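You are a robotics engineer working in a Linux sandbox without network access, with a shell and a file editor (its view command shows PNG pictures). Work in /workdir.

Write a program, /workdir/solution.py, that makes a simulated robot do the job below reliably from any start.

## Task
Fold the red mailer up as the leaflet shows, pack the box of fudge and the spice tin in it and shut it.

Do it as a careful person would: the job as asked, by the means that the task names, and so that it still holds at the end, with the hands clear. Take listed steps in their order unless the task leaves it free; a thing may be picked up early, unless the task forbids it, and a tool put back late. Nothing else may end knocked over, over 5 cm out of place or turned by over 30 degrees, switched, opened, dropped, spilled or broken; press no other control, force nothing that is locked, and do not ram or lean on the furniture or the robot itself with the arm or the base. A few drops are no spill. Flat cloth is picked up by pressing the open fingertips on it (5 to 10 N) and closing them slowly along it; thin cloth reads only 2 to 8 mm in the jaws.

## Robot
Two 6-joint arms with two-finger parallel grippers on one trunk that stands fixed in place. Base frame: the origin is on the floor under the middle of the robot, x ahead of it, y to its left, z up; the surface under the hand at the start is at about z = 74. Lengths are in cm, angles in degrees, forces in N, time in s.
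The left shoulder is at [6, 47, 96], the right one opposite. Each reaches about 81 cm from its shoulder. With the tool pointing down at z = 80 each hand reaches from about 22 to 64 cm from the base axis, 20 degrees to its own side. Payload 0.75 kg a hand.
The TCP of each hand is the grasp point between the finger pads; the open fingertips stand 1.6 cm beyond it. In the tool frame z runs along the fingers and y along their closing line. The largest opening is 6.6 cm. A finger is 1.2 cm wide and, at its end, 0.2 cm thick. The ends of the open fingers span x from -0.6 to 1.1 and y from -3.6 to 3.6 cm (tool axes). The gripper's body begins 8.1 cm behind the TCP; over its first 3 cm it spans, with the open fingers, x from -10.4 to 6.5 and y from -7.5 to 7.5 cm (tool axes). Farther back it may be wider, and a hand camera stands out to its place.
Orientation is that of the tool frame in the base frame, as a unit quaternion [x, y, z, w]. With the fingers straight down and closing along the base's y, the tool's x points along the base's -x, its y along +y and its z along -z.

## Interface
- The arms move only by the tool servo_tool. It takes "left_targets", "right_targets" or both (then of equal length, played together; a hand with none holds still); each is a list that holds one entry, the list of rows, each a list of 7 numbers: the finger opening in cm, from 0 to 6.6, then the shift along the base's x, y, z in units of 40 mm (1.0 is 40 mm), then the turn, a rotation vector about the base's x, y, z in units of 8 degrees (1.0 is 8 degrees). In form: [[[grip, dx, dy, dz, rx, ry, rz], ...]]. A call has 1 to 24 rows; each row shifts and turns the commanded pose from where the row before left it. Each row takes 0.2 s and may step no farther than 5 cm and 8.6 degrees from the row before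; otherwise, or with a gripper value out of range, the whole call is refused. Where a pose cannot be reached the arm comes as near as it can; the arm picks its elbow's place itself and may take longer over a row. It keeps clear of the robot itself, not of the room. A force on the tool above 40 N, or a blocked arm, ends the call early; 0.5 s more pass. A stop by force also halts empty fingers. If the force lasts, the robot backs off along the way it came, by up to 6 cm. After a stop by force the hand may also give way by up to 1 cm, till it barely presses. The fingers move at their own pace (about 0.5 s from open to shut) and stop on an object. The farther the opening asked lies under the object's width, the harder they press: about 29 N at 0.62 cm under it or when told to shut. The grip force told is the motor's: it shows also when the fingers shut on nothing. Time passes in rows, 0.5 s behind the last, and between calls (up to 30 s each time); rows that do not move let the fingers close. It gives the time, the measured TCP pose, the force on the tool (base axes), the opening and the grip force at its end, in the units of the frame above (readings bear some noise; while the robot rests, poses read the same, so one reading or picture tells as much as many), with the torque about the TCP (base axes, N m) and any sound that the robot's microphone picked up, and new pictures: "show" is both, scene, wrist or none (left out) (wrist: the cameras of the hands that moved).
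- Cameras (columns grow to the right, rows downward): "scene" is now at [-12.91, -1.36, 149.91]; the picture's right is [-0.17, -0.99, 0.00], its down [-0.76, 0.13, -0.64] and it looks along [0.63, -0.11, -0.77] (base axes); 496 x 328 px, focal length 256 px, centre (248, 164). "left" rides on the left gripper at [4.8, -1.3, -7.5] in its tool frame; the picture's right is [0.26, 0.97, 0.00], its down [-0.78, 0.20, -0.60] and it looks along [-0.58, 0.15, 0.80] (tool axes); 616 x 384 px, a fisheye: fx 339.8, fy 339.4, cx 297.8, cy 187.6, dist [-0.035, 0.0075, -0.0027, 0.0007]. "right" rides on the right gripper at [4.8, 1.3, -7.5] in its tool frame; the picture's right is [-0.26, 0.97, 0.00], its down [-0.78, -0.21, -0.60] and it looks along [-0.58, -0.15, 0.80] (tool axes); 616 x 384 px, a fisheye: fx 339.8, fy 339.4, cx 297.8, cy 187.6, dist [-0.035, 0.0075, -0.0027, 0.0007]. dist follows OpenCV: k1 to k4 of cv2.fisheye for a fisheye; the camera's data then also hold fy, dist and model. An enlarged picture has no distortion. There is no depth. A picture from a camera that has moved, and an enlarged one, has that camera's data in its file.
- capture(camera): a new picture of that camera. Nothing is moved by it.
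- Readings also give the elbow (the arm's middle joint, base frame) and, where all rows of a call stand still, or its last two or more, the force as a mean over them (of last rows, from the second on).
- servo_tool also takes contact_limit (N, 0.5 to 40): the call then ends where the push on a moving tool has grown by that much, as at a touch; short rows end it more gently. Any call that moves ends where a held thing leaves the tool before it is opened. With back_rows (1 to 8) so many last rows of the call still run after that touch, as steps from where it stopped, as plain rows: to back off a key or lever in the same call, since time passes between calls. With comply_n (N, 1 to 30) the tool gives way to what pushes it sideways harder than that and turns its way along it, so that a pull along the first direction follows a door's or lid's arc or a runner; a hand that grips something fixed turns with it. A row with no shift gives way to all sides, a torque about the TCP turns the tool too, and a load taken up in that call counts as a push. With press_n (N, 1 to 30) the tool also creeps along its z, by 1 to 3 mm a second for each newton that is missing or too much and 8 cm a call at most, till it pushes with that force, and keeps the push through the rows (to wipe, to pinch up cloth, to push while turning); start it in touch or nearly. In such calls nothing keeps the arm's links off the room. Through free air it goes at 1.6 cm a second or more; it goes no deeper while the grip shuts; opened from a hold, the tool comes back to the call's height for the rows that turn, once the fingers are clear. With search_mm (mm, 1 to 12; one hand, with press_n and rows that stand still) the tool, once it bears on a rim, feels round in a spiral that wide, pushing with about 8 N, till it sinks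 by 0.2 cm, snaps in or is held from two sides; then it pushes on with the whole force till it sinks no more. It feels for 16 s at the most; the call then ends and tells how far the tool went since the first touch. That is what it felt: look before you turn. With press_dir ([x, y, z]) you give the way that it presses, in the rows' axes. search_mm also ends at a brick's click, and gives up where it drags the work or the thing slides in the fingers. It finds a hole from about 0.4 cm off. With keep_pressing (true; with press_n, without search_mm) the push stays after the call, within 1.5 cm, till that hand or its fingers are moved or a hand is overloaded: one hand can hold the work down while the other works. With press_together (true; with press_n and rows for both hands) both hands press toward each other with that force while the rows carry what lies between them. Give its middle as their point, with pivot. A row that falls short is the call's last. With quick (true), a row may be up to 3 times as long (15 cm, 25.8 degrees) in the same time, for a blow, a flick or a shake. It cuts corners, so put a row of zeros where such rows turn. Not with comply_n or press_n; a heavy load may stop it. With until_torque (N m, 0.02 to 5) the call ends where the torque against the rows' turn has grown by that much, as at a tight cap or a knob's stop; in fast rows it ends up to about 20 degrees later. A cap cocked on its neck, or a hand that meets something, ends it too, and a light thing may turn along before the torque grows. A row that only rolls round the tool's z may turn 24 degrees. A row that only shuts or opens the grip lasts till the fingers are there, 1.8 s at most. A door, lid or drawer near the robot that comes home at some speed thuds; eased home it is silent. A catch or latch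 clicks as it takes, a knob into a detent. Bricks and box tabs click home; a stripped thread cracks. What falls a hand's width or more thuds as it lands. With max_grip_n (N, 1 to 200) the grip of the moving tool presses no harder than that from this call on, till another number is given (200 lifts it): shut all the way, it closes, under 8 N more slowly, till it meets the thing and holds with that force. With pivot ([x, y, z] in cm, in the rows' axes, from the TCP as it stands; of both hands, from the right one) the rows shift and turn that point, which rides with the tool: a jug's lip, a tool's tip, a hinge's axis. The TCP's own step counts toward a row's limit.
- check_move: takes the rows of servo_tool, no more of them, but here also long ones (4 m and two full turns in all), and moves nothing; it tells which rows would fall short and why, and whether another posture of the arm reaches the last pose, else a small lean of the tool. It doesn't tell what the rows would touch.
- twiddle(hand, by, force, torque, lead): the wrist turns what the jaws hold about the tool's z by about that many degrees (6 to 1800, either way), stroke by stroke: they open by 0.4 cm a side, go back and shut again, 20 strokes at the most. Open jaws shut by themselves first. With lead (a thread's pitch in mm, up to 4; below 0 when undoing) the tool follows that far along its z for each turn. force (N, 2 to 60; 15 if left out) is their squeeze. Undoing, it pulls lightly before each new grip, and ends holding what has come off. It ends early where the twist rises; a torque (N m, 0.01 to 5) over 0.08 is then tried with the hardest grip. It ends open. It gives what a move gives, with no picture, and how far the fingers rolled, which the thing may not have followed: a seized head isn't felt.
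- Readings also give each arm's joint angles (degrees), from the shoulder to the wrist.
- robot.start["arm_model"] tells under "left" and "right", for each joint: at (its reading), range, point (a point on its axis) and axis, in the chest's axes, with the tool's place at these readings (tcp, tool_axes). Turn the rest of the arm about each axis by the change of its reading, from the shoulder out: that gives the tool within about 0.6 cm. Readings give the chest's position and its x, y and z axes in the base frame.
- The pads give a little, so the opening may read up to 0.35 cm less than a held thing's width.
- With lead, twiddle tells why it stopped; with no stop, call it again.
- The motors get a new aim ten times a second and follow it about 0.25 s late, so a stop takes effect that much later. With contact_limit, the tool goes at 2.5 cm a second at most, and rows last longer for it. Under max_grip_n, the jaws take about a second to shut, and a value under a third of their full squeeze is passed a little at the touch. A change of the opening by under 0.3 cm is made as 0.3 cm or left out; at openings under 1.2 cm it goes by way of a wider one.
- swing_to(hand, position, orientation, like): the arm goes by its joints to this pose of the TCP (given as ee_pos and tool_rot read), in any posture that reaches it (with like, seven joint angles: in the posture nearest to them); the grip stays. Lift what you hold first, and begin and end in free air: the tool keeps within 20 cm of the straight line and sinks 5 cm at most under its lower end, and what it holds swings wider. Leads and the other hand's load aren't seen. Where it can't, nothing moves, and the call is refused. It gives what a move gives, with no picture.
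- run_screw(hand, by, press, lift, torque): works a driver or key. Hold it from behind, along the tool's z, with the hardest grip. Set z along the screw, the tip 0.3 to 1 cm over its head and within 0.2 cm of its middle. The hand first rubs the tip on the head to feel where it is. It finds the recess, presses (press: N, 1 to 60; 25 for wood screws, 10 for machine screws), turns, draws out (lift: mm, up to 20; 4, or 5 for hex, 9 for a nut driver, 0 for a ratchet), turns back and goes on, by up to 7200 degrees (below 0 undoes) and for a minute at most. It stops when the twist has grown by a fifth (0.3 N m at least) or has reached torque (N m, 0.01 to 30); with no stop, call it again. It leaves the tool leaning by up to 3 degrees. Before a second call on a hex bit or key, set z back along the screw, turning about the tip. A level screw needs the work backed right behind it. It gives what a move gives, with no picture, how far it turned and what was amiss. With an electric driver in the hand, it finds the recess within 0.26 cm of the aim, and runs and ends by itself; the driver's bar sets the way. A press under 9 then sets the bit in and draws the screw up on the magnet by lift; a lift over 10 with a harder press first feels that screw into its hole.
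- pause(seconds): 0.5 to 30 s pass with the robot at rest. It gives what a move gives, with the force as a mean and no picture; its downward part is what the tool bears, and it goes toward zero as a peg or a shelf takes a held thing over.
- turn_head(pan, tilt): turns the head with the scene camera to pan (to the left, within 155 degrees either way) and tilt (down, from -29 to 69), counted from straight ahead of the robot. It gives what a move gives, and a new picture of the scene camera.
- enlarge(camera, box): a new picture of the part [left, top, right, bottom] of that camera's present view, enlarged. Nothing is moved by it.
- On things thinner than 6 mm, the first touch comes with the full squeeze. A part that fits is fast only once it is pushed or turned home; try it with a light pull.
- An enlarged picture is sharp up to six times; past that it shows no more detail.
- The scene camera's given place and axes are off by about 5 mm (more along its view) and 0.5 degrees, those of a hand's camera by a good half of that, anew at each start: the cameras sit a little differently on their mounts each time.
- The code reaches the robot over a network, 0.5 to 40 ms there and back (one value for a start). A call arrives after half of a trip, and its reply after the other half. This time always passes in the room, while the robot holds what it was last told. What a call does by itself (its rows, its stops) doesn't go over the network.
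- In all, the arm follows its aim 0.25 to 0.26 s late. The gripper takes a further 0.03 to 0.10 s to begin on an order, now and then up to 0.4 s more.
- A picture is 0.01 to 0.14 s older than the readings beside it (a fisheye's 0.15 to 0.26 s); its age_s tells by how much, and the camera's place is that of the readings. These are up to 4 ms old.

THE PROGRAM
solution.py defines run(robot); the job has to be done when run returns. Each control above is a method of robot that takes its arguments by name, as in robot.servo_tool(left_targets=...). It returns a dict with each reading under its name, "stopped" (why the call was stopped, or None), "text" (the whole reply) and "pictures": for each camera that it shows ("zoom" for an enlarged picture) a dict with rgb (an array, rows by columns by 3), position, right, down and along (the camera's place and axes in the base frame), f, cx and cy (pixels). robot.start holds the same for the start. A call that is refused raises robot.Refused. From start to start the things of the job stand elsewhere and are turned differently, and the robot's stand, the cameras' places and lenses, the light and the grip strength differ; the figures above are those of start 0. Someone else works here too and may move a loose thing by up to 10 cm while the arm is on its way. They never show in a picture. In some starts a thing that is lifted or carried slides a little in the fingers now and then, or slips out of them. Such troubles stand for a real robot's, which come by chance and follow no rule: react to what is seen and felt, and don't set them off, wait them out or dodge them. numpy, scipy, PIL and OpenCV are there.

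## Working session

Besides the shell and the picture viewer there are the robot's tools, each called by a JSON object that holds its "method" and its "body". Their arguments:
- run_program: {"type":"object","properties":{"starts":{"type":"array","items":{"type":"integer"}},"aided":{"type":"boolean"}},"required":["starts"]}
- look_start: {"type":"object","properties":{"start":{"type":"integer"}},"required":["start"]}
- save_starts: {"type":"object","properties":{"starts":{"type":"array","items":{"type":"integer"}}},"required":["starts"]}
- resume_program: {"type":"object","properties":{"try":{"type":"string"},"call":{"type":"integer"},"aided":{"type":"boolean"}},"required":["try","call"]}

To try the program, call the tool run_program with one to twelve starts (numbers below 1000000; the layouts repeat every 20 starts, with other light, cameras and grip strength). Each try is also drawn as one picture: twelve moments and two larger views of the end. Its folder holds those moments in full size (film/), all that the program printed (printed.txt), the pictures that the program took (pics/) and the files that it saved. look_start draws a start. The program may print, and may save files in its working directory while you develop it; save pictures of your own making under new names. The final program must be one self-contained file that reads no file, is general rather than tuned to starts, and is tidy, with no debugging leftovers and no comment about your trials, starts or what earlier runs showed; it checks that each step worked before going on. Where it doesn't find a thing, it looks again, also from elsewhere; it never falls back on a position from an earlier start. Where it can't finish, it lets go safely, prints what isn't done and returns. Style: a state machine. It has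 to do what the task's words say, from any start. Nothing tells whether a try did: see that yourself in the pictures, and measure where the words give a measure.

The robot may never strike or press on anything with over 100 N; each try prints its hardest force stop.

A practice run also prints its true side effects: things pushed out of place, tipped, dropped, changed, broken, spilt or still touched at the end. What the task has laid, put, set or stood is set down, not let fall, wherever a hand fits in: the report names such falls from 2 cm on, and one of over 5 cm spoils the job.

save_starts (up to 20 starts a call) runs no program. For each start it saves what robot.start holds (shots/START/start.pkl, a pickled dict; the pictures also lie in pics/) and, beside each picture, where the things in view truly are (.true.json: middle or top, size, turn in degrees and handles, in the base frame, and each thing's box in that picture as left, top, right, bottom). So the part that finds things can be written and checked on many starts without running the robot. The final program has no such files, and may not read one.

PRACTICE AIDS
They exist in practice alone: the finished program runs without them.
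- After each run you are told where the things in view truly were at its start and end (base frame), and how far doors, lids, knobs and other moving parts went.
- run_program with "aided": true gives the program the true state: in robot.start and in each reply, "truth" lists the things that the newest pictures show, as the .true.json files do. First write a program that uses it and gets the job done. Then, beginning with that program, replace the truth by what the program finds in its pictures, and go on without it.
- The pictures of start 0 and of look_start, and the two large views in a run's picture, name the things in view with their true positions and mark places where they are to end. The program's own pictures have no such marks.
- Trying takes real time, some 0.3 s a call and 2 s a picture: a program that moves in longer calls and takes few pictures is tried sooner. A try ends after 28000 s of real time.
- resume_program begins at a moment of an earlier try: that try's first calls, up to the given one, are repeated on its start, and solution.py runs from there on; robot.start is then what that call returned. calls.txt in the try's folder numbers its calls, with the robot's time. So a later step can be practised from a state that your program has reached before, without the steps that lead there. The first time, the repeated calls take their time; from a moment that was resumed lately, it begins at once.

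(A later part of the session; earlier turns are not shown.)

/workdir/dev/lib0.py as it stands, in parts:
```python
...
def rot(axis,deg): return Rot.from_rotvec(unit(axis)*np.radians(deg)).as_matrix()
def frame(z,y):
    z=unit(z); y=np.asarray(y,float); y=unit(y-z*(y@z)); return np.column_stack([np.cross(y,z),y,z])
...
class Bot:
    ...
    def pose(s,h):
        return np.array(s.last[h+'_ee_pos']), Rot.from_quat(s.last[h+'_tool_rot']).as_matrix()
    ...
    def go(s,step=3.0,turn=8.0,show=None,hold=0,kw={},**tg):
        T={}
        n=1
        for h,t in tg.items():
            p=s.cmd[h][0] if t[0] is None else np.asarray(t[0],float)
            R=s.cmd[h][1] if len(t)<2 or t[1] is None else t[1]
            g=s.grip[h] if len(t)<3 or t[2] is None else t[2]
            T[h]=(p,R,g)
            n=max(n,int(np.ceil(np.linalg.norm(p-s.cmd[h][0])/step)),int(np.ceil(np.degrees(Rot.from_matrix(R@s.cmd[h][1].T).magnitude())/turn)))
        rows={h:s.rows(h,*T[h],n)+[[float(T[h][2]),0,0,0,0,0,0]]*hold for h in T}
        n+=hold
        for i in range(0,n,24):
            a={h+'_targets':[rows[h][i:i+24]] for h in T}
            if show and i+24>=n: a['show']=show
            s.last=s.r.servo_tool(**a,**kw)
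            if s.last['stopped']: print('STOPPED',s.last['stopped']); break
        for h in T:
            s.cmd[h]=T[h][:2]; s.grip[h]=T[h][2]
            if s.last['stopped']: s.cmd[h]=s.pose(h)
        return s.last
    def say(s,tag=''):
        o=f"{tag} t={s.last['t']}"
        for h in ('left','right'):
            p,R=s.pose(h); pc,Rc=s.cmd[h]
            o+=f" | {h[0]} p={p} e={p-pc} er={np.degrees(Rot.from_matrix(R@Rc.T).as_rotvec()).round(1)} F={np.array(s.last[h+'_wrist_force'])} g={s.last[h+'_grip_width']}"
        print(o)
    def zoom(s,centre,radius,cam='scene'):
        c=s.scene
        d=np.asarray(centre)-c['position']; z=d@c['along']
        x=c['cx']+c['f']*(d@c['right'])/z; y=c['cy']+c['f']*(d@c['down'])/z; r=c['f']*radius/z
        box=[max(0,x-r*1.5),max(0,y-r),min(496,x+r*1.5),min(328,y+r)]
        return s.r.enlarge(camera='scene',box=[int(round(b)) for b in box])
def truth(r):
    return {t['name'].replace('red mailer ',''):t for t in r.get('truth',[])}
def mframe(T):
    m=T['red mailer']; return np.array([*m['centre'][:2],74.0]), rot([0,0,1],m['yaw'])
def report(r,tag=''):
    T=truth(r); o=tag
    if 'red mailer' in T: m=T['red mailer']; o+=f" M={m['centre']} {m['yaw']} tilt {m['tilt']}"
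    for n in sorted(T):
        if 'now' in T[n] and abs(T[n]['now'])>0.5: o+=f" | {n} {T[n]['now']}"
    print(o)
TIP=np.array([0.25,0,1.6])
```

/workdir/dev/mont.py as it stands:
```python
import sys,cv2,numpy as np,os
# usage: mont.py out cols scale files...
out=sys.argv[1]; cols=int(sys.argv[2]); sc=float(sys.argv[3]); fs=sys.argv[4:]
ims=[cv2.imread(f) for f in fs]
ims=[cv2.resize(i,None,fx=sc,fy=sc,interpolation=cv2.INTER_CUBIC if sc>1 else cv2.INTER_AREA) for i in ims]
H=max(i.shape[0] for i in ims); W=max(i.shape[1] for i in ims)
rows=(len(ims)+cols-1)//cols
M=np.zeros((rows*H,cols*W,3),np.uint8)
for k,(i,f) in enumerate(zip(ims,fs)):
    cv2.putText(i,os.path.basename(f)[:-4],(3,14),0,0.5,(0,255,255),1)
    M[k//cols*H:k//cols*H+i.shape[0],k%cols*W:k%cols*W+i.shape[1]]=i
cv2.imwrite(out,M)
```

View /workdir/pics/m.png

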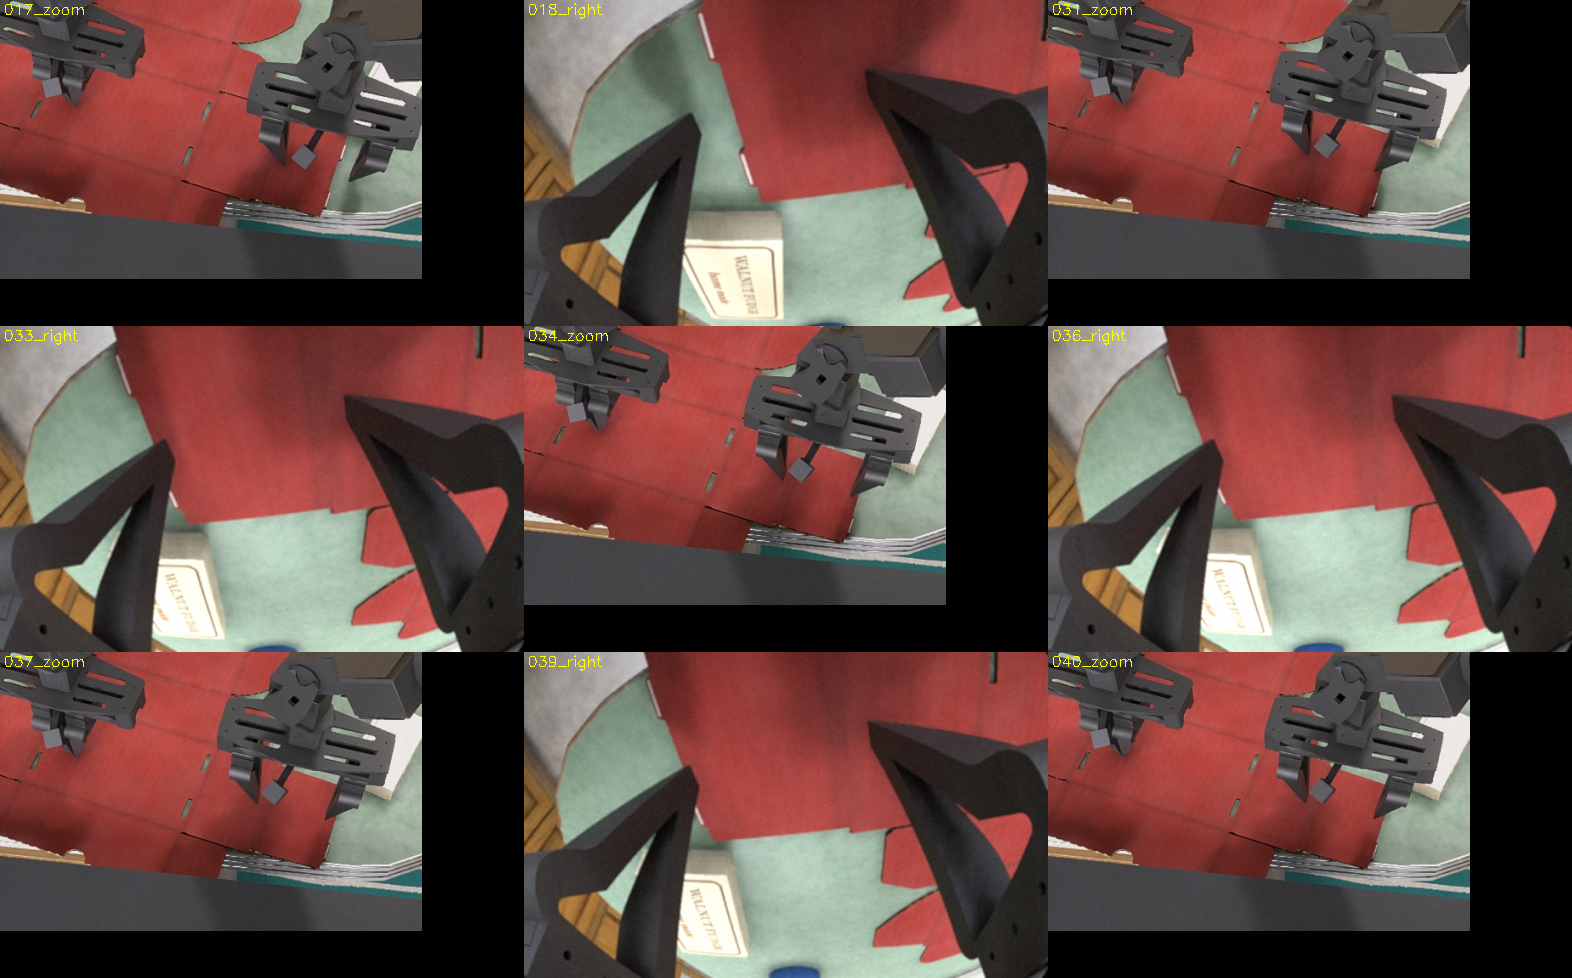

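```bash
cd /workdir/dev; python3 - <<'EOF'
s=open('lib0.py').read()
s=s.replace("""        for h in T:
            s.cmd[h]=T[h][:2]; s.grip[h]=T[h][2]
            if s.last['stopped']: s.cmd[h]=s.pose(h)
""","""        for h in T:
            s.cmd[h]=T[h][:2]; s.grip[h]=T[h][2]
            if kw.get('press_n'): s.cmd[h]=s.pose(h)
        if s.last['stopped']:
            for h in s.cmd: s.cmd[h]=s.pose(h)
        for l in s.last['text'].split('\\n'):
            if not any(l.startswith(k) for k in ('t:','left_','right_','chest','head','left joints','right joints')): print('   >>',l)
""")
open('lib0.py','w').write(s)
EOF
cat > e4.py <<'EOF'
def run(robot):
    b=Bot(robot); b.scene=robot.start['pictures']['scene']
    c,M=mframe(truth(robot.start))
    W=lambda u,v,z: c+M@np.array([u,v,z])
    U,V,Z=M.T
    RR=frame(-Z,-U)
    tip=np.array([0.25,3.4,1.6])
    RL=rot(V,-50)@frame(-Z,-U)
    print(RL)
    b.go(right=(W(11,0,6),RR,0),left=(W(-25,0,8)-RL@tip,RL,6.6)); b.say('above')
    b.go(right=(W(11,0,2),),left=(W(-25,0,2)-RL@tip,),step=1.5); b.say('near')
    b.go(right=(None,),hold=8,kw=dict(press_n=8,keep_pressing=True)); b.say('press')
    b.go(left=(None,),hold=15,kw=dict(press_n=3,press_dir=[0,0,-1]),show='wrist'); b.say('press')
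    report(b.zoom(W(-15,0,0),14))
    for i in range(6):
        b.go(left=(b.cmd['left'][0]+0.8*U,),step=0.2,kw=dict(press_n=3,press_dir=[0,0,-1]),show='wrist'); b.say('in')
        report(b.last)
    report(b.zoom(W(-15,0,0),14))
    for i in range(4):
        b.go(left=(b.cmd['left'][0]+0.8*Z+0.2*U,),step=0.2,show='wrist'); b.say('lift')
        report(b.last)
    report(b.zoom(W(-15,0,0),14))
EOF
cat lib0.py e4.py > ../solution.py
```

```text
(no output)
```

{"method": "run_program", "body": {"starts": [18], "aided": true}}

```text
start 18: the program ran to its end; ended at 26 s after 17 calls; force stops 0; side effects: gift mailer right side is still touched; picture: runs/006_start18/film.png
truly, at the start (base frame, cm): red mailer middle [34.2, 13.7, 74.1], turned -103.0 degrees; box of fudge middle [38.4, -12.9, 74.9], turned -23.0 degrees; red mailer inside top [34.6, 13.6, 74.3], turned -103.0 degrees; spice tin middle [53.7, -12.4, 74.9], turned 63.0 degrees; red mailer right inner wall middle [29.8, -5.0, 74.1], turned to 0.0 degrees (shut 90.0, open 0.0); red mailer right wall top middle [30.6, -1.6, 74.1], turned to 0.0 degrees (shut 90.0, open 0.0); red mailer right outer wall middle [31.5, 1.9, 74.1], turned to -0.0 degrees (shut 90.0, open 0.0); red mailer right back ear middle [40.0, 1.1, 74.1], turned to 0.0 degrees (shut 90.0, open 0.0); red mailer right lid wing middle [48.6, -0.1, 74.1], turned to 0.0 degrees (shut 90.0, open 0.0); red mailer right front ear middle [23.5, 5.0, 74.1], turned to -0.0 degrees (shut 90.0, open 0.0); red mailer front wall middle [25.9, 15.6, 74.1], turned to -0.0 degrees (shut 90.0, open 0.0); red mailer back wall middle [42.7, 11.7, 74.1], turned to -0.0 degrees (shut 90.0, open 0.0); red mailer left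 outer wall middle [37.0, 25.4, 74.1], turned to -0.0 degrees (shut 90.0, open 0.0); red mailer left front ear middle [28.5, 26.2, 74.1], turned to -0.0 degrees (shut 90.0, open 0.0); red mailer lid middle [50.9, 9.7, 74.1], turned to -0.0 degrees (shut 90.0, open 0.0); red mailer left back ear middle [45.0, 22.3, 74.1], turned to 0.0 degrees (shut 90.0, open 0.0)
truly, at the end (base frame, cm): red mailer middle [34.0, 12.1, 74.2], turned -103.0 degrees; box of fudge middle [38.4, -12.9, 74.9], turned -23.0 degrees; red mailer inside top [34.4, 12.0, 74.3], turned -103.0 degrees; spice tin middle [53.7, -12.4, 74.9], turned 63.0 degrees; red mailer right outer wall middle [31.3, 0.3, 74.1], turned to -0.0 degrees (shut 90.0, open 0.0); red mailer left inner wall middle [38.2, 30.9, 74.2], turned to 0.8 degrees (shut 90.0, open 0.0); red mailer right wall top middle [30.5, -3.2, 74.2], turned to 0.1 degrees (shut 90.0, open 0.0); red mailer left wall top middle [37.4, 27.4, 74.2], turned to 0.7 degrees (shut 90.0, open 0.0); red mailer right front ear middle [23.3, 3.4, 74.2], turned to 0.0 degrees (shut 90.0, open 0.0); red mailer right back ear middle [39.9, -0.4, 74.2], turned to 0.0 degrees (shut 90.0, open 0.0); red mailer right inner wall middle [29.8, -6.6, 74.2], turned to 0.0 degrees (shut 90.0, open 0.0); red mailer left outer wall middle [36.6, 23.9, 74.2], turned to -0.0 degrees (shut 90.0, open 0.0); red mailer front wall middle [25.6, 14.0, 74.2], turned to 0.0 degrees (shut 90.0, open 0.0); red mailer back wall middle [42.4, 10.2, 74.2], turned to -0.0 degrees (shut 90.0, open 0.0); red mailer left front ear middle [28.1, 24.6, 74.2], turned to 0.0 degrees (shut 90.0, open 0.0); red mailer left back ear middle [44.7, 20.9, 74.2], turned to 0.0 degrees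 (shut 90.0, open 0.0)
truly, parts that move: red mailer right inner wall turns from 90 (shut) to 0 (open) degrees: 0 at the start, 0 to 0 on the way, 0 at the end; red mailer right wall top turns from 90 (shut) to 0 (open) degrees: 0 at the start, 0 to 0.1 on the way, 0.1 at the end; red mailer right outer wall turns from 90 (shut) to 0 (open) degrees: -0 at the start, -0 to -0 on the way, -0 at the end; red mailer right back ear turns from 90 (shut) to 0 (open) degrees: 0 at the start, 0 to 0 on the way, 0 at the end; red mailer right lid wing turns from 90 (shut) to 0 (open) degrees: 0 at the start, 0 to 0 on the way, 0 at the end; red mailer right front ear turns from 90 (shut) to 0 (open) degrees: -0 at the start, -0 to -0 on the way, 0 at the end; red mailer front wall turns from 90 (shut) to 0 (open) degrees: -0 at the start, -0 to -0 on the way, 0 at the end; red mailer back wall turns from 90 (shut) to 0 (open) degrees: -0 at the start, -0 to -0 on the way, -0 at the end
] g=0.0
 M=[34.3, 13.8, 74.1] -103.0 tilt 0
in t=11.7 | l p=[39.48 36.88 77.96] e=[0. 0. 0.] er=[0. 0. 0.] F=[-2.2  9.8 11.7] g=6.53 | r p=[31.65  2.79 76.07] e=[0.02 0.01 0.  ] er=[-0.   0.   0.1] F=[-1.2 -3.2  8. ] g=0.0
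 M=[34.3, 13.8, 74.1] -103.0 tilt 0
in t=13.2 | l p=[39.09 35.58 78.  ] e=[0. 0. 0.] er=[0. 0. 0.] F=[1.6 2.1 0.9] g=6.6 | r p=[31.64  2.81 76.07] e=[0.01 0.03 0.  ] er=[-0.   0.   0.1] F=[-2.2 -5.1  9.2] g=0.0
 M=[34.3, 13.8, 74.1] -103.0 tilt 0
in t=14.7 | l p=[38.98 34.83 78.02] e=[0. 0. 0.] er=[0. 0. 0.] F=[ 2.3 -0.5 -0.3] g=6.6 | r p=[31.64  2.83 76.07] e=[0.01 0.05 0.  ] er=[-0.   0.   0.1] F=[-3.6 -6.5 10.6] g=0.0
 M=[34.3, 13.8, 74.1] -103.0 tilt 0
in t=16.3 | l p=[39.18 34.71 77.98] e=[0. 0. 0.] er=[0. 0. 0.] F=[ 1.9 10.3  9.4] g=6.55 | r p=[31.66  2.83 76.07] e=[0.03 0.05 0.  ] er=[-0.  -0.1  0.1] F=[-4.  -7.4  9.7] g=0.0
 M=[34.3, 13.8, 74.1] -103.0 tilt 0
in t=17.8 | l p=[39.23 34.5  77.98] e=[0. 0. 0.] er=[0. 0. 0.] F=[ 4.6 15.2  6.4] g=6.6 | r p=[31.66  2.73 76.07] e=[ 0.03 -0.05  0.  ] er=[-0.2 -0.1  0.1] F=[-2.4 -8.3 13.2] g=0.0
 M=[34.4, 13.7, 74.1] -104.0 tilt 0
in t=19.3 | l p=[38.74 32.95 77.98] e=[0. 0. 0.] er=[0. 0. 0.] F=[3.5 8.3 5.6] g=6.6 | r p=[31.7   2.69 76.08] e=[ 0.07 -0.09  0.01] er=[-0.2 -0.1  0.1] F=[-2.4 -4.9  6.8] g=0.0
 M=[34.0, 12.1, 74.2] -103.0 tilt 0
 M=[34.0, 12.1, 74.2] -103.0 tilt 0
lift t=20.9 | l p=[38.61 32.97 78.12] e=[-0.09  0.21 -0.66] er=[0.1 0.3 0.4] F=[ 5.5  9.9 -2.5] g=6.6 | r p=[31.71  2.69 76.08] e=[ 0.08 -0.09  0.01] er=[-0.4 -0.1  0.2] F=[-2.8 -7.7 10.2] g=0.0
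 M=[34.0, 12.1, 74.2] -103.0 tilt 0
lift t=22.4 | l p=[38.6  32.86 78.87] e=[-0.05  0.3  -0.71] er=[0.6 0.3 0.2] F=[ 4.9  9.4 -1.4] g=6.6 | r p=[31.71  2.67 76.08] e=[ 0.08 -0.11  0.01] er=[-0.4 -0.1  0.2] F=[-3.6 -6.5  8.7] g=0.0
 M=[34.0, 12.1, 74.1] -103.0 tilt 0 | left inner wall 4.1 | left wall top 3.9
lift t=23.9 | l p=[38.1  31.82 79.6 ] e=[-0.51 -0.55 -0.78] er=[-0.1  1.  -0.6] F=[ 2.1 -0.2 -2.5] g=6.6 | r p=[31.71  2.7  76.08] e=[ 0.08 -0.08  0.01] er=[-0.2 -0.1  0.2] F=[-1.7 -4.   9.1] g=0.0
 M=[34.0, 12.1, 74.2] -103.0 tilt 0 | left inner wall 0.8 | left wall top 0.7
lift t=25.5 | l p=[38.08 31.54 80.46] e=[-0.48 -0.63 -0.72] er=[-0.1  1.  -0.6] F=[ 3.8  0.3 -2.2] g=6.6 | r p=[31.72  2.72 76.09] e=[ 0.09 -0.06  0.02] er=[-0.2 -0.1  0.2] F=[-1.  -4.   9.5] g=0.0
 M=[34.0, 12.1, 74.2] -103.0 tilt 0 | left inner wall 0.8 | left wall top 0.7
 M=[34.0, 12.1, 74.2] -103.0 tilt 0 | left inner wall 0.8 | left wall top 0.7
```

```bash
cd /workdir; head -14 runs/006_start18/printed.txt | cut -c1-220; python3 dev/mont.py pics/m.png 3 0.85 $(ls runs/006_start18/pics/0*.png | tail -n +4| tail -12)
```

```text
[[-0.97  0.14 -0.17]
 [ 0.22  0.63 -0.75]
 [ 0.   -0.77 -0.64]]
above t=2.7 | l p=[39.36 37.35 86.09] e=[-0.49  0.28  0.46] er=[-0.5  0.4  0.4] F=[-2.2 -0.6  0.7] g=6.6 | r p=[31.46  2.28 80.35] e=[-0.27 -0.7   0.35] er=[-0.6 -0.2 -0.1] F=[-3.1 -4.6  0.4] g=0.0
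near t=4.1 | l p=[39.33 37.09 80.22] e=[-0.52  0.02  0.59] er=[-0.9  0.8  0.3] F=[-3.   0.1  1.2] g=6.6 | r p=[31.59  2.7  76.47] e=[-0.14 -0.28  0.47] er=[-0.1 -0.5 -0.1] F=[-0.3 -1.6  1.3] g=0.0
press t=6.4 | l p=[39.4  37.08 80.18] e=[-0.45  0.01  0.55] er=[-0.9  0.7  0.4] F=[-1.7 -0.5  1.5] g=6.6 | r p=[31.63  2.78 76.07] e=[0. 0. 0.] er=[0. 0. 0.] F=[-1.4 -3.8  8.1] g=0.0
press t=10.1 | l p=[39.35 37.08 78.23] e=[0. 0. 0.] er=[0. 0. 0.] F=[-3.  -1.   2.5] g=6.6 | r p=[31.63  2.79 76.07] e=[0.   0.01 0.  ] er=[-0.   0.   0.1] F=[-1.3 -3.6  9.1] g=0.0
 M=[34.3, 13.8, 74.1] -103.0 tilt 0
in t=11.7 | l p=[39.48 36.88 77.96] e=[0. 0. 0.] er=[0. 0. 0.] F=[-2.2  9.8 11.7] g=6.53 | r p=[31.65  2.79 76.07] e=[0.02 0.01 0.  ] er=[-0.   0.   0.1] F=[-1.2 -3.2  8. ] g=0.0
 M=[34.3, 13.8, 74.1] -103.0 tilt 0
in t=13.2 | l p=[39.09 35.58 78.  ] e=[0. 0. 0.] er=[0. 0. 0.] F=[1.6 2.1 0.9] g=6.6 | r p=[31.64  2.81 76.07] e=[0.01 0.03 0.  ] er=[-0.   0.   0.1] F=[-2.2 -5.1  9.2] g=0.0
 M=[34.3, 13.8, 74.1] -103.0 tilt 0
in t=14.7 | l p=[38.98 34.83 78.02] e=[0. 0. 0.] er=[0. 0. 0.] F=[ 2.3 -0.5 -0.3] g=6.6 | r p=[31.64  2.83 76.07] e=[0.01 0.05 0.  ] er=[-0.   0.   0.1] F=[-3.6 -6.5 10.6] g=0.0
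 M=[34.3, 13.8, 74.1] -103.0 tilt 0
```

View /workdir/pics/m.png

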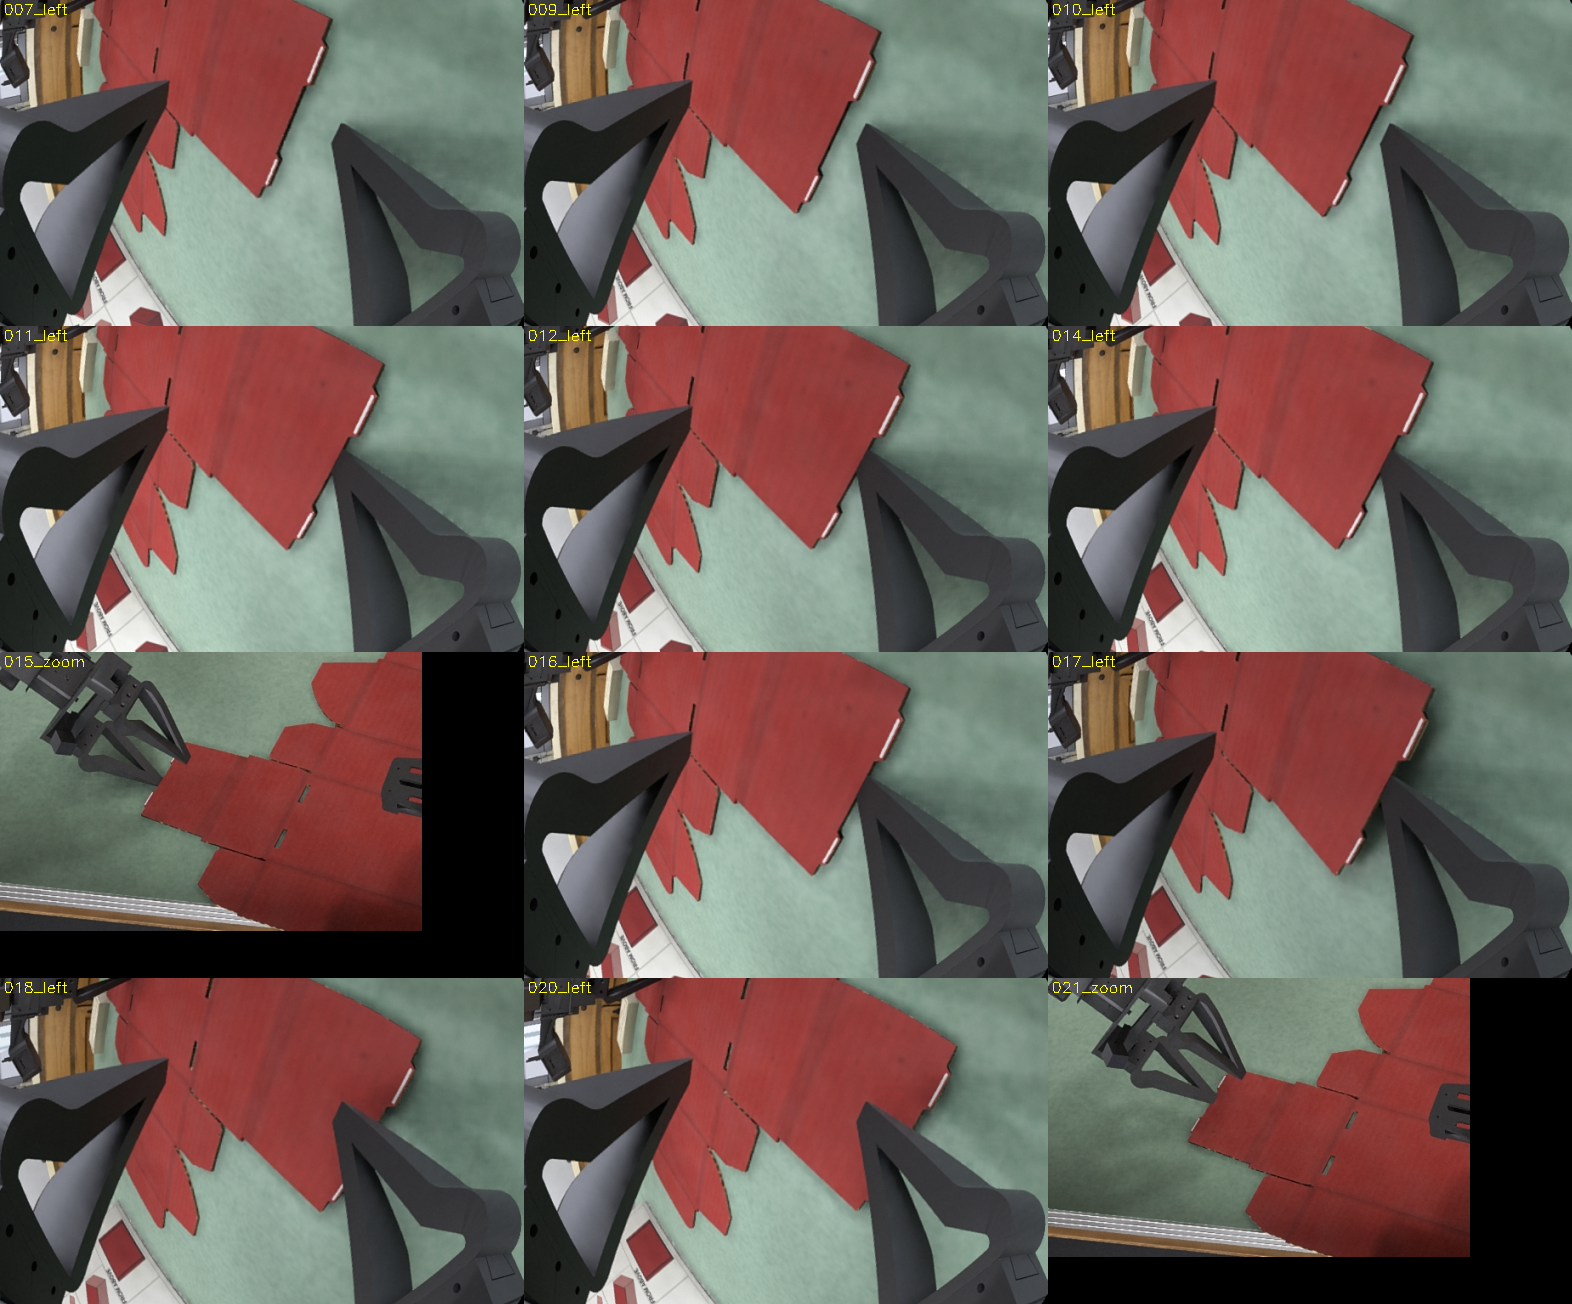

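```bash
cd /workdir/dev; cat >> lib0.py <<'EOF'
def path(b,h,pts,g=None,show=None,**kw):
    """pts: list of (p,R)"""
    rows=[]
    g=b.grip[h] if g is None else g
    for p,R in pts:
        rows+=b.rows(h,p,R,g,1); b.cmd[h]=(np.array(p),R)
    b.grip[h]=g
    for i in range(0,len(rows),24):
        a={h+'_targets':[rows[i:i+24]]}
        if show and i+24>=len(rows): a['show']=show
        b.last=b.r.servo_tool(**a,**kw)
        if b.last['stopped']: print('STOPPED',b.last['stopped']); break
    if b.last['stopped']:
        for k in b.cmd: b.cmd[k]=b.pose(k)
    elif kw.get('press_n'): b.cmd[h]=b.pose(h)
    return b.last
EOF
cat > e5.py <<'EOF'
def run(robot):
    b=Bot(robot); b.scene=robot.start['pictures']['scene']
    c,M=mframe(truth(robot.start))
    W=lambda u,v,z: c+M@np.array([u,v,z])
    U,V,Z=M.T
    RR=frame(-Z,-U)
    tip=np.array([0.25,3.4,1.6])
    RL=rot(V,-35)@frame(-Z,-U)
    b.go(right=(W(10,8.3,6),RR,0),left=(W(-15.5,8.3,8)-RL@tip,RL,6.6)); b.say('above')
    b.go(right=(W(10,8.3,2),),left=(W(-15.5,8.3,1)-RL@tip,),step=1.5); b.say('near')
    b.go(right=(None,),hold=8,kw=dict(press_n=15,keep_pressing=True)); b.say('press')
    b.go(left=(None,),hold=8,kw=dict(press_n=2,press_dir=[0,0,-1]),show='wrist'); b.say('press')
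    b.go(left=(None,),hold=20,kw=dict(press_n=5,press_dir=list(U)),show='wrist'); b.say('edge')
    report(b.zoom(W(-10,8,0),10))
    p0=b.pose('left')[0]+RL@tip
    print('tip in mailer',M.T@(p0-c))
    L=5.0
    hinge=p0+L*U
    arc=lambda a,r: hinge+r*(-U*np.cos(np.radians(a))+Z*np.sin(np.radians(a)))
    def rest(tag):
        for k in range(2):
            robot.pause(seconds=1+3*k); report(b.zoom(W(-10,8,0),10),tag)
    off=0.4*U+0.6*Z
    for a0 in (0,10,20):
        path(b,'left',[(arc(a,L)+off-RL@tip,RL) for a in np.linspace(a0+2,a0+10,5)],show='wrist'); b.say('lift'); report(b.last)
    b.go(left=(b.cmd['left'][0]-2.5*U,),show='wrist'); report(b.last); rest('after lift')
    for A in (45,70,90,110,130,150):
        b.go(left=(arc(5,7)-RL@tip,RL,0.0),hold=2)
        t=TIP
        b.go(left=(arc(3,6.5)-RL@t,RL,0.0),step=1)
        b.go(left=(arc(3,4)-RL@t,RL,0.0),step=0.5)
        pts=[]
        for a in np.arange(5,A+1,5):
            R=rot(V,min(35,max(0,a-45)*0.6))@RL
            pts.append((arc(a,4)-R@t,R))
        path(b,'left',pts); b.say('folded'); report(b.zoom(W(-10,8,0),10),f'at {A}')
        path(b,'left',pts[::-1][::2]+[(arc(3,4)-RL@t,RL),(arc(3,7)-RL@t,RL)])
        rest(f'after {A}')
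EOF
cat lib0.py e5.py > ../solution.py
```

```text
(no output)
```

{"method": "run_program", "body": {"starts": [18], "aided": true}}

```text
start 18: the program ran to its end; ended at 132 s after 76 calls; force stops 0; side effects: gift mailer right back ear is still touched; picture: runs/007_start18/film.png
truly, at the start (base frame, cm): red mailer middle [34.2, 13.7, 74.1], turned -103.0 degrees; box of fudge middle [38.4, -12.9, 74.9], turned -23.0 degrees; red mailer inside top [34.6, 13.6, 74.3], turned -103.0 degrees; spice tin middle [53.7, -12.4, 74.9], turned 63.0 degrees; red mailer right inner wall middle [29.8, -5.0, 74.1], turned to 0.0 degrees (shut 90.0, open 0.0); red mailer right wall top middle [30.6, -1.6, 74.1], turned to 0.0 degrees (shut 90.0, open 0.0); red mailer right outer wall middle [31.5, 1.9, 74.1], turned to -0.0 degrees (shut 90.0, open 0.0); red mailer right back ear middle [40.0, 1.1, 74.1], turned to 0.0 degrees (shut 90.0, open 0.0); red mailer right lid wing middle [48.6, -0.1, 74.1], turned to 0.0 degrees (shut 90.0, open 0.0); red mailer right front ear middle [23.5, 5.0, 74.1], turned to -0.0 degrees (shut 90.0, open 0.0); red mailer front wall middle [25.9, 15.6, 74.1], turned to -0.0 degrees (shut 90.0, open 0.0); red mailer back wall middle [42.7, 11.7, 74.1], turned to -0.0 degrees (shut 90.0, open 0.0); red mailer left outer wall middle [37.0, 25.4, 74.1], turned to -0.0 degrees (shut 90.0, open 0.0); red mailer left front ear middle [28.5, 26.2, 74.1], turned to -0.0 degrees (shut 90.0, open 0.0); red mailer lid middle [50.9, 9.7, 74.1], turned to -0.0 degrees (shut 90.0, open 0.0); red mailer left back ear middle [45.0, 22.3, 74.1], turned to 0.0 degrees (shut 90.0, open 0.0)
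truly, at the end (base frame, cm): red mailer middle [35.2, 13.8, 74.2], turned -106.0 degrees; box of fudge middle [38.4, -12.9, 74.9], turned -23.0 degrees; red mailer inside top [35.6, 13.7, 74.3], turned -106.0 degrees; red mailer right back ear middle [40.3, 1.0, 74.1], turned to -0.0 degrees (shut 90.0, open 0.0); red mailer left wall top middle [39.6, 28.9, 74.2], turned to 0.0 degrees (shut 90.0, open 0.0); red mailer left back ear middle [45.8, 20.0, 76.5], turned to 81.0 degrees (shut 90.0, open 0.0); red mailer left inner wall middle [40.5, 32.3, 74.2], turned to -0.0 degrees (shut 90.0, open 0.0); red mailer left outer wall middle [38.6, 25.5, 74.2], turned to 0.0 degrees (shut 90.0, open 0.0); red mailer right outer wall middle [31.8, 2.2, 74.2], turned to 0.1 degrees (shut 90.0, open 0.0); red mailer right lid wing middle [48.8, -0.6, 74.2], turned to 0.1 degrees (shut 90.0, open 0.0); red mailer right wall top middle [30.8, -1.2, 74.2], turned to -0.0 degrees (shut 90.0, open 0.0); red mailer back wall middle [43.5, 11.4, 74.1], turned to -0.0 degrees (shut 90.0, open 0.0); red mailer left lid wing middle [54.5, 18.7, 74.2], turned to 0.0 degrees (shut 90.0, open 0.0); red mailer right inner wall middle [29.8, -4.6, 74.2], turned to -0.0 degrees (shut 90.0, open 0.0); red mailer lid middle [51.6, 9.1, 74.2], turned to 0.0 degrees (shut 90.0, open 0.0); red mailer left front ear middle [30.0, 26.7, 74.2], turned to 0.0 degrees (shut 90.0, open 0.0)
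truly, parts that move: red mailer right inner wall turns from 90 (shut) to 0 (open) degrees: 0 at the start, 0 to 0 on the way, -0 at the end; red mailer right wall top turns from 90 (shut) to 0 (open) degrees: 0 at the start, 0 to 0 on the way, -0 at the end; red mailer right outer wall turns from 90 (shut) to 0 (open) degrees: -0 at the start, -0 to 0.1 on the way, 0.1 at the end; red mailer right back ear turns from 90 (shut) to 0 (open) degrees: 0 at the start, 0 to 0 on the way, -0 at the end; red mailer right lid wing turns from 90 (shut) to 0 (open) degrees: 0 at the start, 0 to 0.1 on the way, 0.1 at the end; red mailer right front ear turns from 90 (shut) to 0 (open) degrees: -0 at the start, -0 to -0 on the way, -0 at the end; red mailer front wall turns from 90 (shut) to 0 (open) degrees: -0 at the start, -0 to -0 on the way, -0 at the end; red mailer back wall turns from 90 (shut) to 0 (open) degrees: -0 at the start, -0 to -0 on the way, -0 at the end
9 -0.15 -1.61] er=[ 0.3  1.2 -0.3] F=[ 1.4 -1.6 -3.4] g=6.6 | r p=[40.24  2.22 76.05] e=[0.03 0.05 0.01] er=[ 0.1 -0.   0.1] F=[-3.7 -7.3 15.1] g=0.0
 M=[34.4, 13.9, 74.2] -103.0 tilt 0 | left back ear 0.6
 M=[34.4, 13.9, 74.2] -103.0 tilt 0 | left back ear 0.6
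after lift M=[34.4, 13.9, 74.2] -103.0 tilt 0 | left back ear 0.6
after lift M=[34.4, 13.9, 74.2] -103.0 tilt 0 | left back ear 0.6
folded t=31.1 | l p=[44.52 23.81 76.69] e=[-0.59 -0.32 -1.61] er=[ 0.4  1.5 -0.4] F=[ 1.8 -0.8 -2.6] g=0.0 | r p=[40.26  2.25 76.04] e=[0.05 0.08 0.  ] er=[ 0.2 -0.   0. ] F=[ -5.7 -10.2  15.2] g=0.0
at 45 M=[34.4, 13.9, 74.2] -103.0 tilt 0
after 45 M=[34.4, 14.0, 74.2] -103.0 tilt 0
after 45 M=[34.4, 14.0, 74.2] -103.0 tilt 0
folded t=47.0 | l p=[44.   22.27 77.75] e=[-0.7  -0.07 -1.67] er=[ 0.6  2.2 -0.8] F=[ 1.5 -1.1 -1. ] g=0.0 | r p=[40.32  2.27 76.06] e=[0.11 0.1  0.02] er=[ 0.2 -0.1  0. ] F=[ 1.2  1.2 15.5] g=0.0
at 70 M=[34.4, 14.0, 74.2] -103.0 tilt 0
after 70 M=[34.4, 14.0, 74.2] -103.0 tilt 0
after 70 M=[34.4, 14.0, 74.2] -103.0 tilt 0
folded t=63.7 | l p=[43.69 20.67 78.22] e=[-0.63 -0.02 -1.52] er=[ 0.5  1.9 -0.8] F=[-1.6  0.1 -1.2] g=0.0 | r p=[40.3   2.17 76.03] e=[ 0.09  0.   -0.01] er=[ 0.2 -0.1  0. ] F=[-0.4  0.2 15.4] g=0.0
at 90 M=[34.4, 13.8, 74.2] -103.0 tilt 0
after 90 M=[34.4, 13.8, 74.2] -103.0 tilt 0
after 90 M=[34.4, 13.8, 74.2] -103.0 tilt 0
folded t=81.7 | l p=[43.86 18.92 79.22] e=[-0.1  -0.22 -0.3 ] er=[-0.3  0.2 -0.8] F=[-2.9  2.2  1.3] g=0.0 | r p=[40.31  2.17 76.03] e=[ 0.1   0.   -0.01] er=[ 0.2 -0.1  0. ] F=[-1.6 -4.4 15.1] g=0.0
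at 110 M=[34.6, 13.9, 74.2] -104.0 tilt 0
after 110 M=[34.6, 13.9, 74.2] -104.0 tilt 0
after 110 M=[34.6, 13.9, 74.2] -104.0 tilt 0
folded t=101.4 | l p=[43.47 17.72 78.55] e=[-0.22 -0.25 -0.27] er=[ 0.   0.3 -1. ] F=[-3.   2.5  1. ] g=0.0 | r p=[40.38  2.09 76.03] e=[ 0.17 -0.08 -0.01] er=[ 0.1 -0.1 -0.1] F=[-2.8 -6.9 16.5] g=0.0
at 130 M=[34.7, 13.8, 74.2] -104.0 tilt 0 | left back ear 4.9
after 130 M=[34.7, 13.9, 74.2] -104.0 tilt 0 | left back ear 4.6
after 130 M=[34.7, 13.9, 74.2] -104.0 tilt 0 | left back ear 4.6
folded t=122.3 | l p=[43.4  16.98 77.56] e=[-0.09 -0.12 -0.2 ] er=[-0.   0.8 -1. ] F=[-2.8  1.9  2.9] g=0.0 | r p=[40.47  1.97 76.05] e=[ 0.26 -0.2   0.01] er=[-0.1 -0.2 -0.2] F=[ 0.3 -1.8 17.1] g=0.0
at 150 M=[35.2, 13.8, 74.2] -106.0 tilt 0 | left back ear 154.9
after 150 M=[35.2, 13.8, 74.2] -106.0 tilt 0 | left back ear 81.0
after 150 M=[35.2, 13.8, 74.2] -106.0 tilt 0 | left back ear 81.0
```

```bash
cd /workdir; cat runs/007_start18/printed.txt | cut -c1-220
```

```text
above t=2.3 | l p=[45.25 25.27 85.62] e=[-0.35  0.21  0.36] er=[-0.2  0.3  0.4] F=[-2.7  0.5  0.4] g=6.6 | r p=[40.03  1.67 80.06] e=[-0.01 -0.42  0.06] er=[-0.  -0.3  0.3] F=[-5.2 -6.2 -0.2] g=0.0
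near t=3.9 | l p=[45.5  25.13 78.85] e=[-0.1   0.07  0.59] er=[-0.9 -0.   0.4] F=[-0.1  0.3  1. ] g=6.6 | r p=[40.07  1.94 76.68] e=[ 0.03 -0.15  0.68] er=[ 0.4 -0.6  0.1] F=[1.3 0.9 1.3] g=0.0
press t=6.2 | l p=[45.45 25.08 78.76] e=[-0.15  0.02  0.5 ] er=[-0.8  0.1  0.5] F=[ 0.5 -0.2  1.2] g=6.6 | r p=[40.21  2.17 76.04] e=[0. 0. 0.] er=[0. 0. 0.] F=[-4.1 -6.8 14.1] g=0.0
press t=8.5 | l p=[45.37 25.09 77.6 ] e=[0. 0. 0.] er=[0. 0. 0.] F=[0.4 0.1 0.8] g=6.6 | r p=[40.23  2.2  76.04] e=[0.02 0.03 0.  ] er=[ 0.1 -0.   0. ] F=[-1.8 -4.1 18.1] g=0.0
edge t=13.2 | l p=[44.97 23.53 77.42] e=[0. 0. 0.] er=[0. 0. 0.] F=[-2.7  6.   7.1] g=6.6 | r p=[40.24  2.2  76.04] e=[0.03 0.03 0.  ] er=[ 0.1 -0.1 -0. ] F=[-2.8 -4.7 15.6] g=0.0
 M=[34.4, 13.9, 74.2] -103.0 tilt 0
tip in mailer [-13.87   8.03   0.16]
lift t=14.9 | l p=[44.66 23.55 77.39] e=[-0.2   0.48 -1.5 ] er=[ 0.8  1.2 -0.1] F=[ 2.   5.5 -1.6] g=6.6 | r p=[40.23  2.21 76.05] e=[0.02 0.04 0.01] er=[ 0.1 -0.   0.1] F=[-3.6 -6.5 14.8] g=0.0
 M=[34.4, 13.9, 74.2] -103.0 tilt 0
lift t=16.4 | l p=[44.31 22.69 78.18] e=[-0.5  -0.16 -1.55] er=[ 0.6  1.2 -0.5] F=[ 2.  -1.1 -2.3] g=6.6 | r p=[40.23  2.21 76.05] e=[0.02 0.04 0.01] er=[ 0.1 -0.   0.1] F=[-2.  -4.9 14.6] g=0.0
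 M=[34.4, 13.9, 74.2] -103.0 tilt 0 | left back ear 0.6
lift t=18.0 | l p=[44.24 22.34 78.91] e=[-0.49 -0.15 -1.61] er=[ 0.3  1.2 -0.3] F=[ 1.4 -1.6 -3.4] g=6.6 | r p=[40.24  2.22 76.05] e=[0.03 0.05 0.01] er=[ 0.1 -0.   0.1] F=[-3.7 -7.3 15.1] g=0.0
 M=[34.4, 13.9, 74.2] -103.0 tilt 0 | left back ear 0.6
 M=[34.4, 13.9, 74.2] -103.0 tilt 0 | left back ear 0.6
after lift M=[34.4, 13.9, 74.2] -103.0 tilt 0 | left back ear 0.6
after lift M=[34.4, 13.9, 74.2] -103.0 tilt 0 | left back ear 0.6
folded t=31.1 | l p=[44.52 23.81 76.69] e=[-0.59 -0.32 -1.61] er=[ 0.4  1.5 -0.4] F=[ 1.8 -0.8 -2.6] g=0.0 | r p=[40.26  2.25 76.04] e=[0.05 0.08 0.  ] er=[ 0.2 -0.   0. ] F=[ -5.7 -10.2  15.2] g=0.0
at 45 M=[34.4, 13.9, 74.2] -103.0 tilt 0
after 45 M=[34.4, 14.0, 74.2] -103.0 tilt 0
after 45 M=[34.4, 14.0, 74.2] -103.0 tilt 0
folded t=47.0 | l p=[44.   22.27 77.75] e=[-0.7  -0.07 -1.67] er=[ 0.6  2.2 -0.8] F=[ 1.5 -1.1 -1. ] g=0.0 | r p=[40.32  2.27 76.06] e=[0.11 0.1  0.02] er=[ 0.2 -0.1  0. ] F=[ 1.2  1.2 15.5] g=0.0
at 70 M=[34.4, 14.0, 74.2] -103.0 tilt 0
after 70 M=[34.4, 14.0, 74.2] -103.0 tilt 0
after 70 M=[34.4, 14.0, 74.2] -103.0 tilt 0
folded t=63.7 | l p=[43.69 20.67 78.22] e=[-0.63 -0.02 -1.52] er=[ 0.5  1.9 -0.8] F=[-1.6  0.1 -1.2] g=0.0 | r p=[40.3   2.17 76.03] e=[ 0.09  0.   -0.01] er=[ 0.2 -0.1  0. ] F=[-0.4  0.2 15.4] g=0.0
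at 90 M=[34.4, 13.8, 74.2] -103.0 tilt 0
after 90 M=[34.4, 13.8, 74.2] -103.0 tilt 0
after 90 M=[34.4, 13.8, 74.2] -103.0 tilt 0
folded t=81.7 | l p=[43.86 18.92 79.22] e=[-0.1  -0.22 -0.3 ] er=[-0.3  0.2 -0.8] F=[-2.9  2.2  1.3] g=0.0 | r p=[40.31  2.17 76.03] e=[ 0.1   0.   -0.01] er=[ 0.2 -0.1  0. ] F=[-1.6 -4.4 15.1] g=0.0
at 110 M=[34.6, 13.9, 74.2] -104.0 tilt 0
after 110 M=[34.6, 13.9, 74.2] -104.0 tilt 0
after 110 M=[34.6, 13.9, 74.2] -104.0 tilt 0
folded t=101.4 | l p=[43.47 17.72 78.55] e=[-0.22 -0.25 -0.27] er=[ 0.   0.3 -1. ] F=[-3.   2.5  1. ] g=0.0 | r p=[40.38  2.09 76.03] e=[ 0.17 -0.08 -0.01] er=[ 0.1 -0.1 -0.1] F=[-2.8 -6.9 16.5] g=0.0
at 130 M=[34.7, 13.8, 74.2] -104.0 tilt 0 | left back ear 4.9
after 130 M=[34.7, 13.9, 74.2] -104.0 tilt 0 | left back ear 4.6
after 130 M=[34.7, 13.9, 74.2] -104.0 tilt 0 | left back ear 4.6
folded t=122.3 | l p=[43.4  16.98 77.56] e=[-0.09 -0.12 -0.2 ] er=[-0.   0.8 -1. ] F=[-2.8  1.9  2.9] g=0.0 | r p=[40.47  1.97 76.05] e=[ 0.26 -0.2   0.01] er=[-0.1 -0.2 -0.2] F=[ 0.3 -1.8 17.1] g=0.0
at 150 M=[35.2, 13.8, 74.2] -106.0 tilt 0 | left back ear 154.9
after 150 M=[35.2, 13.8, 74.2] -106.0 tilt 0 | left back ear 81.0
after 150 M=[35.2, 13.8, 74.2] -106.0 tilt 0 | left back ear 81.0
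```

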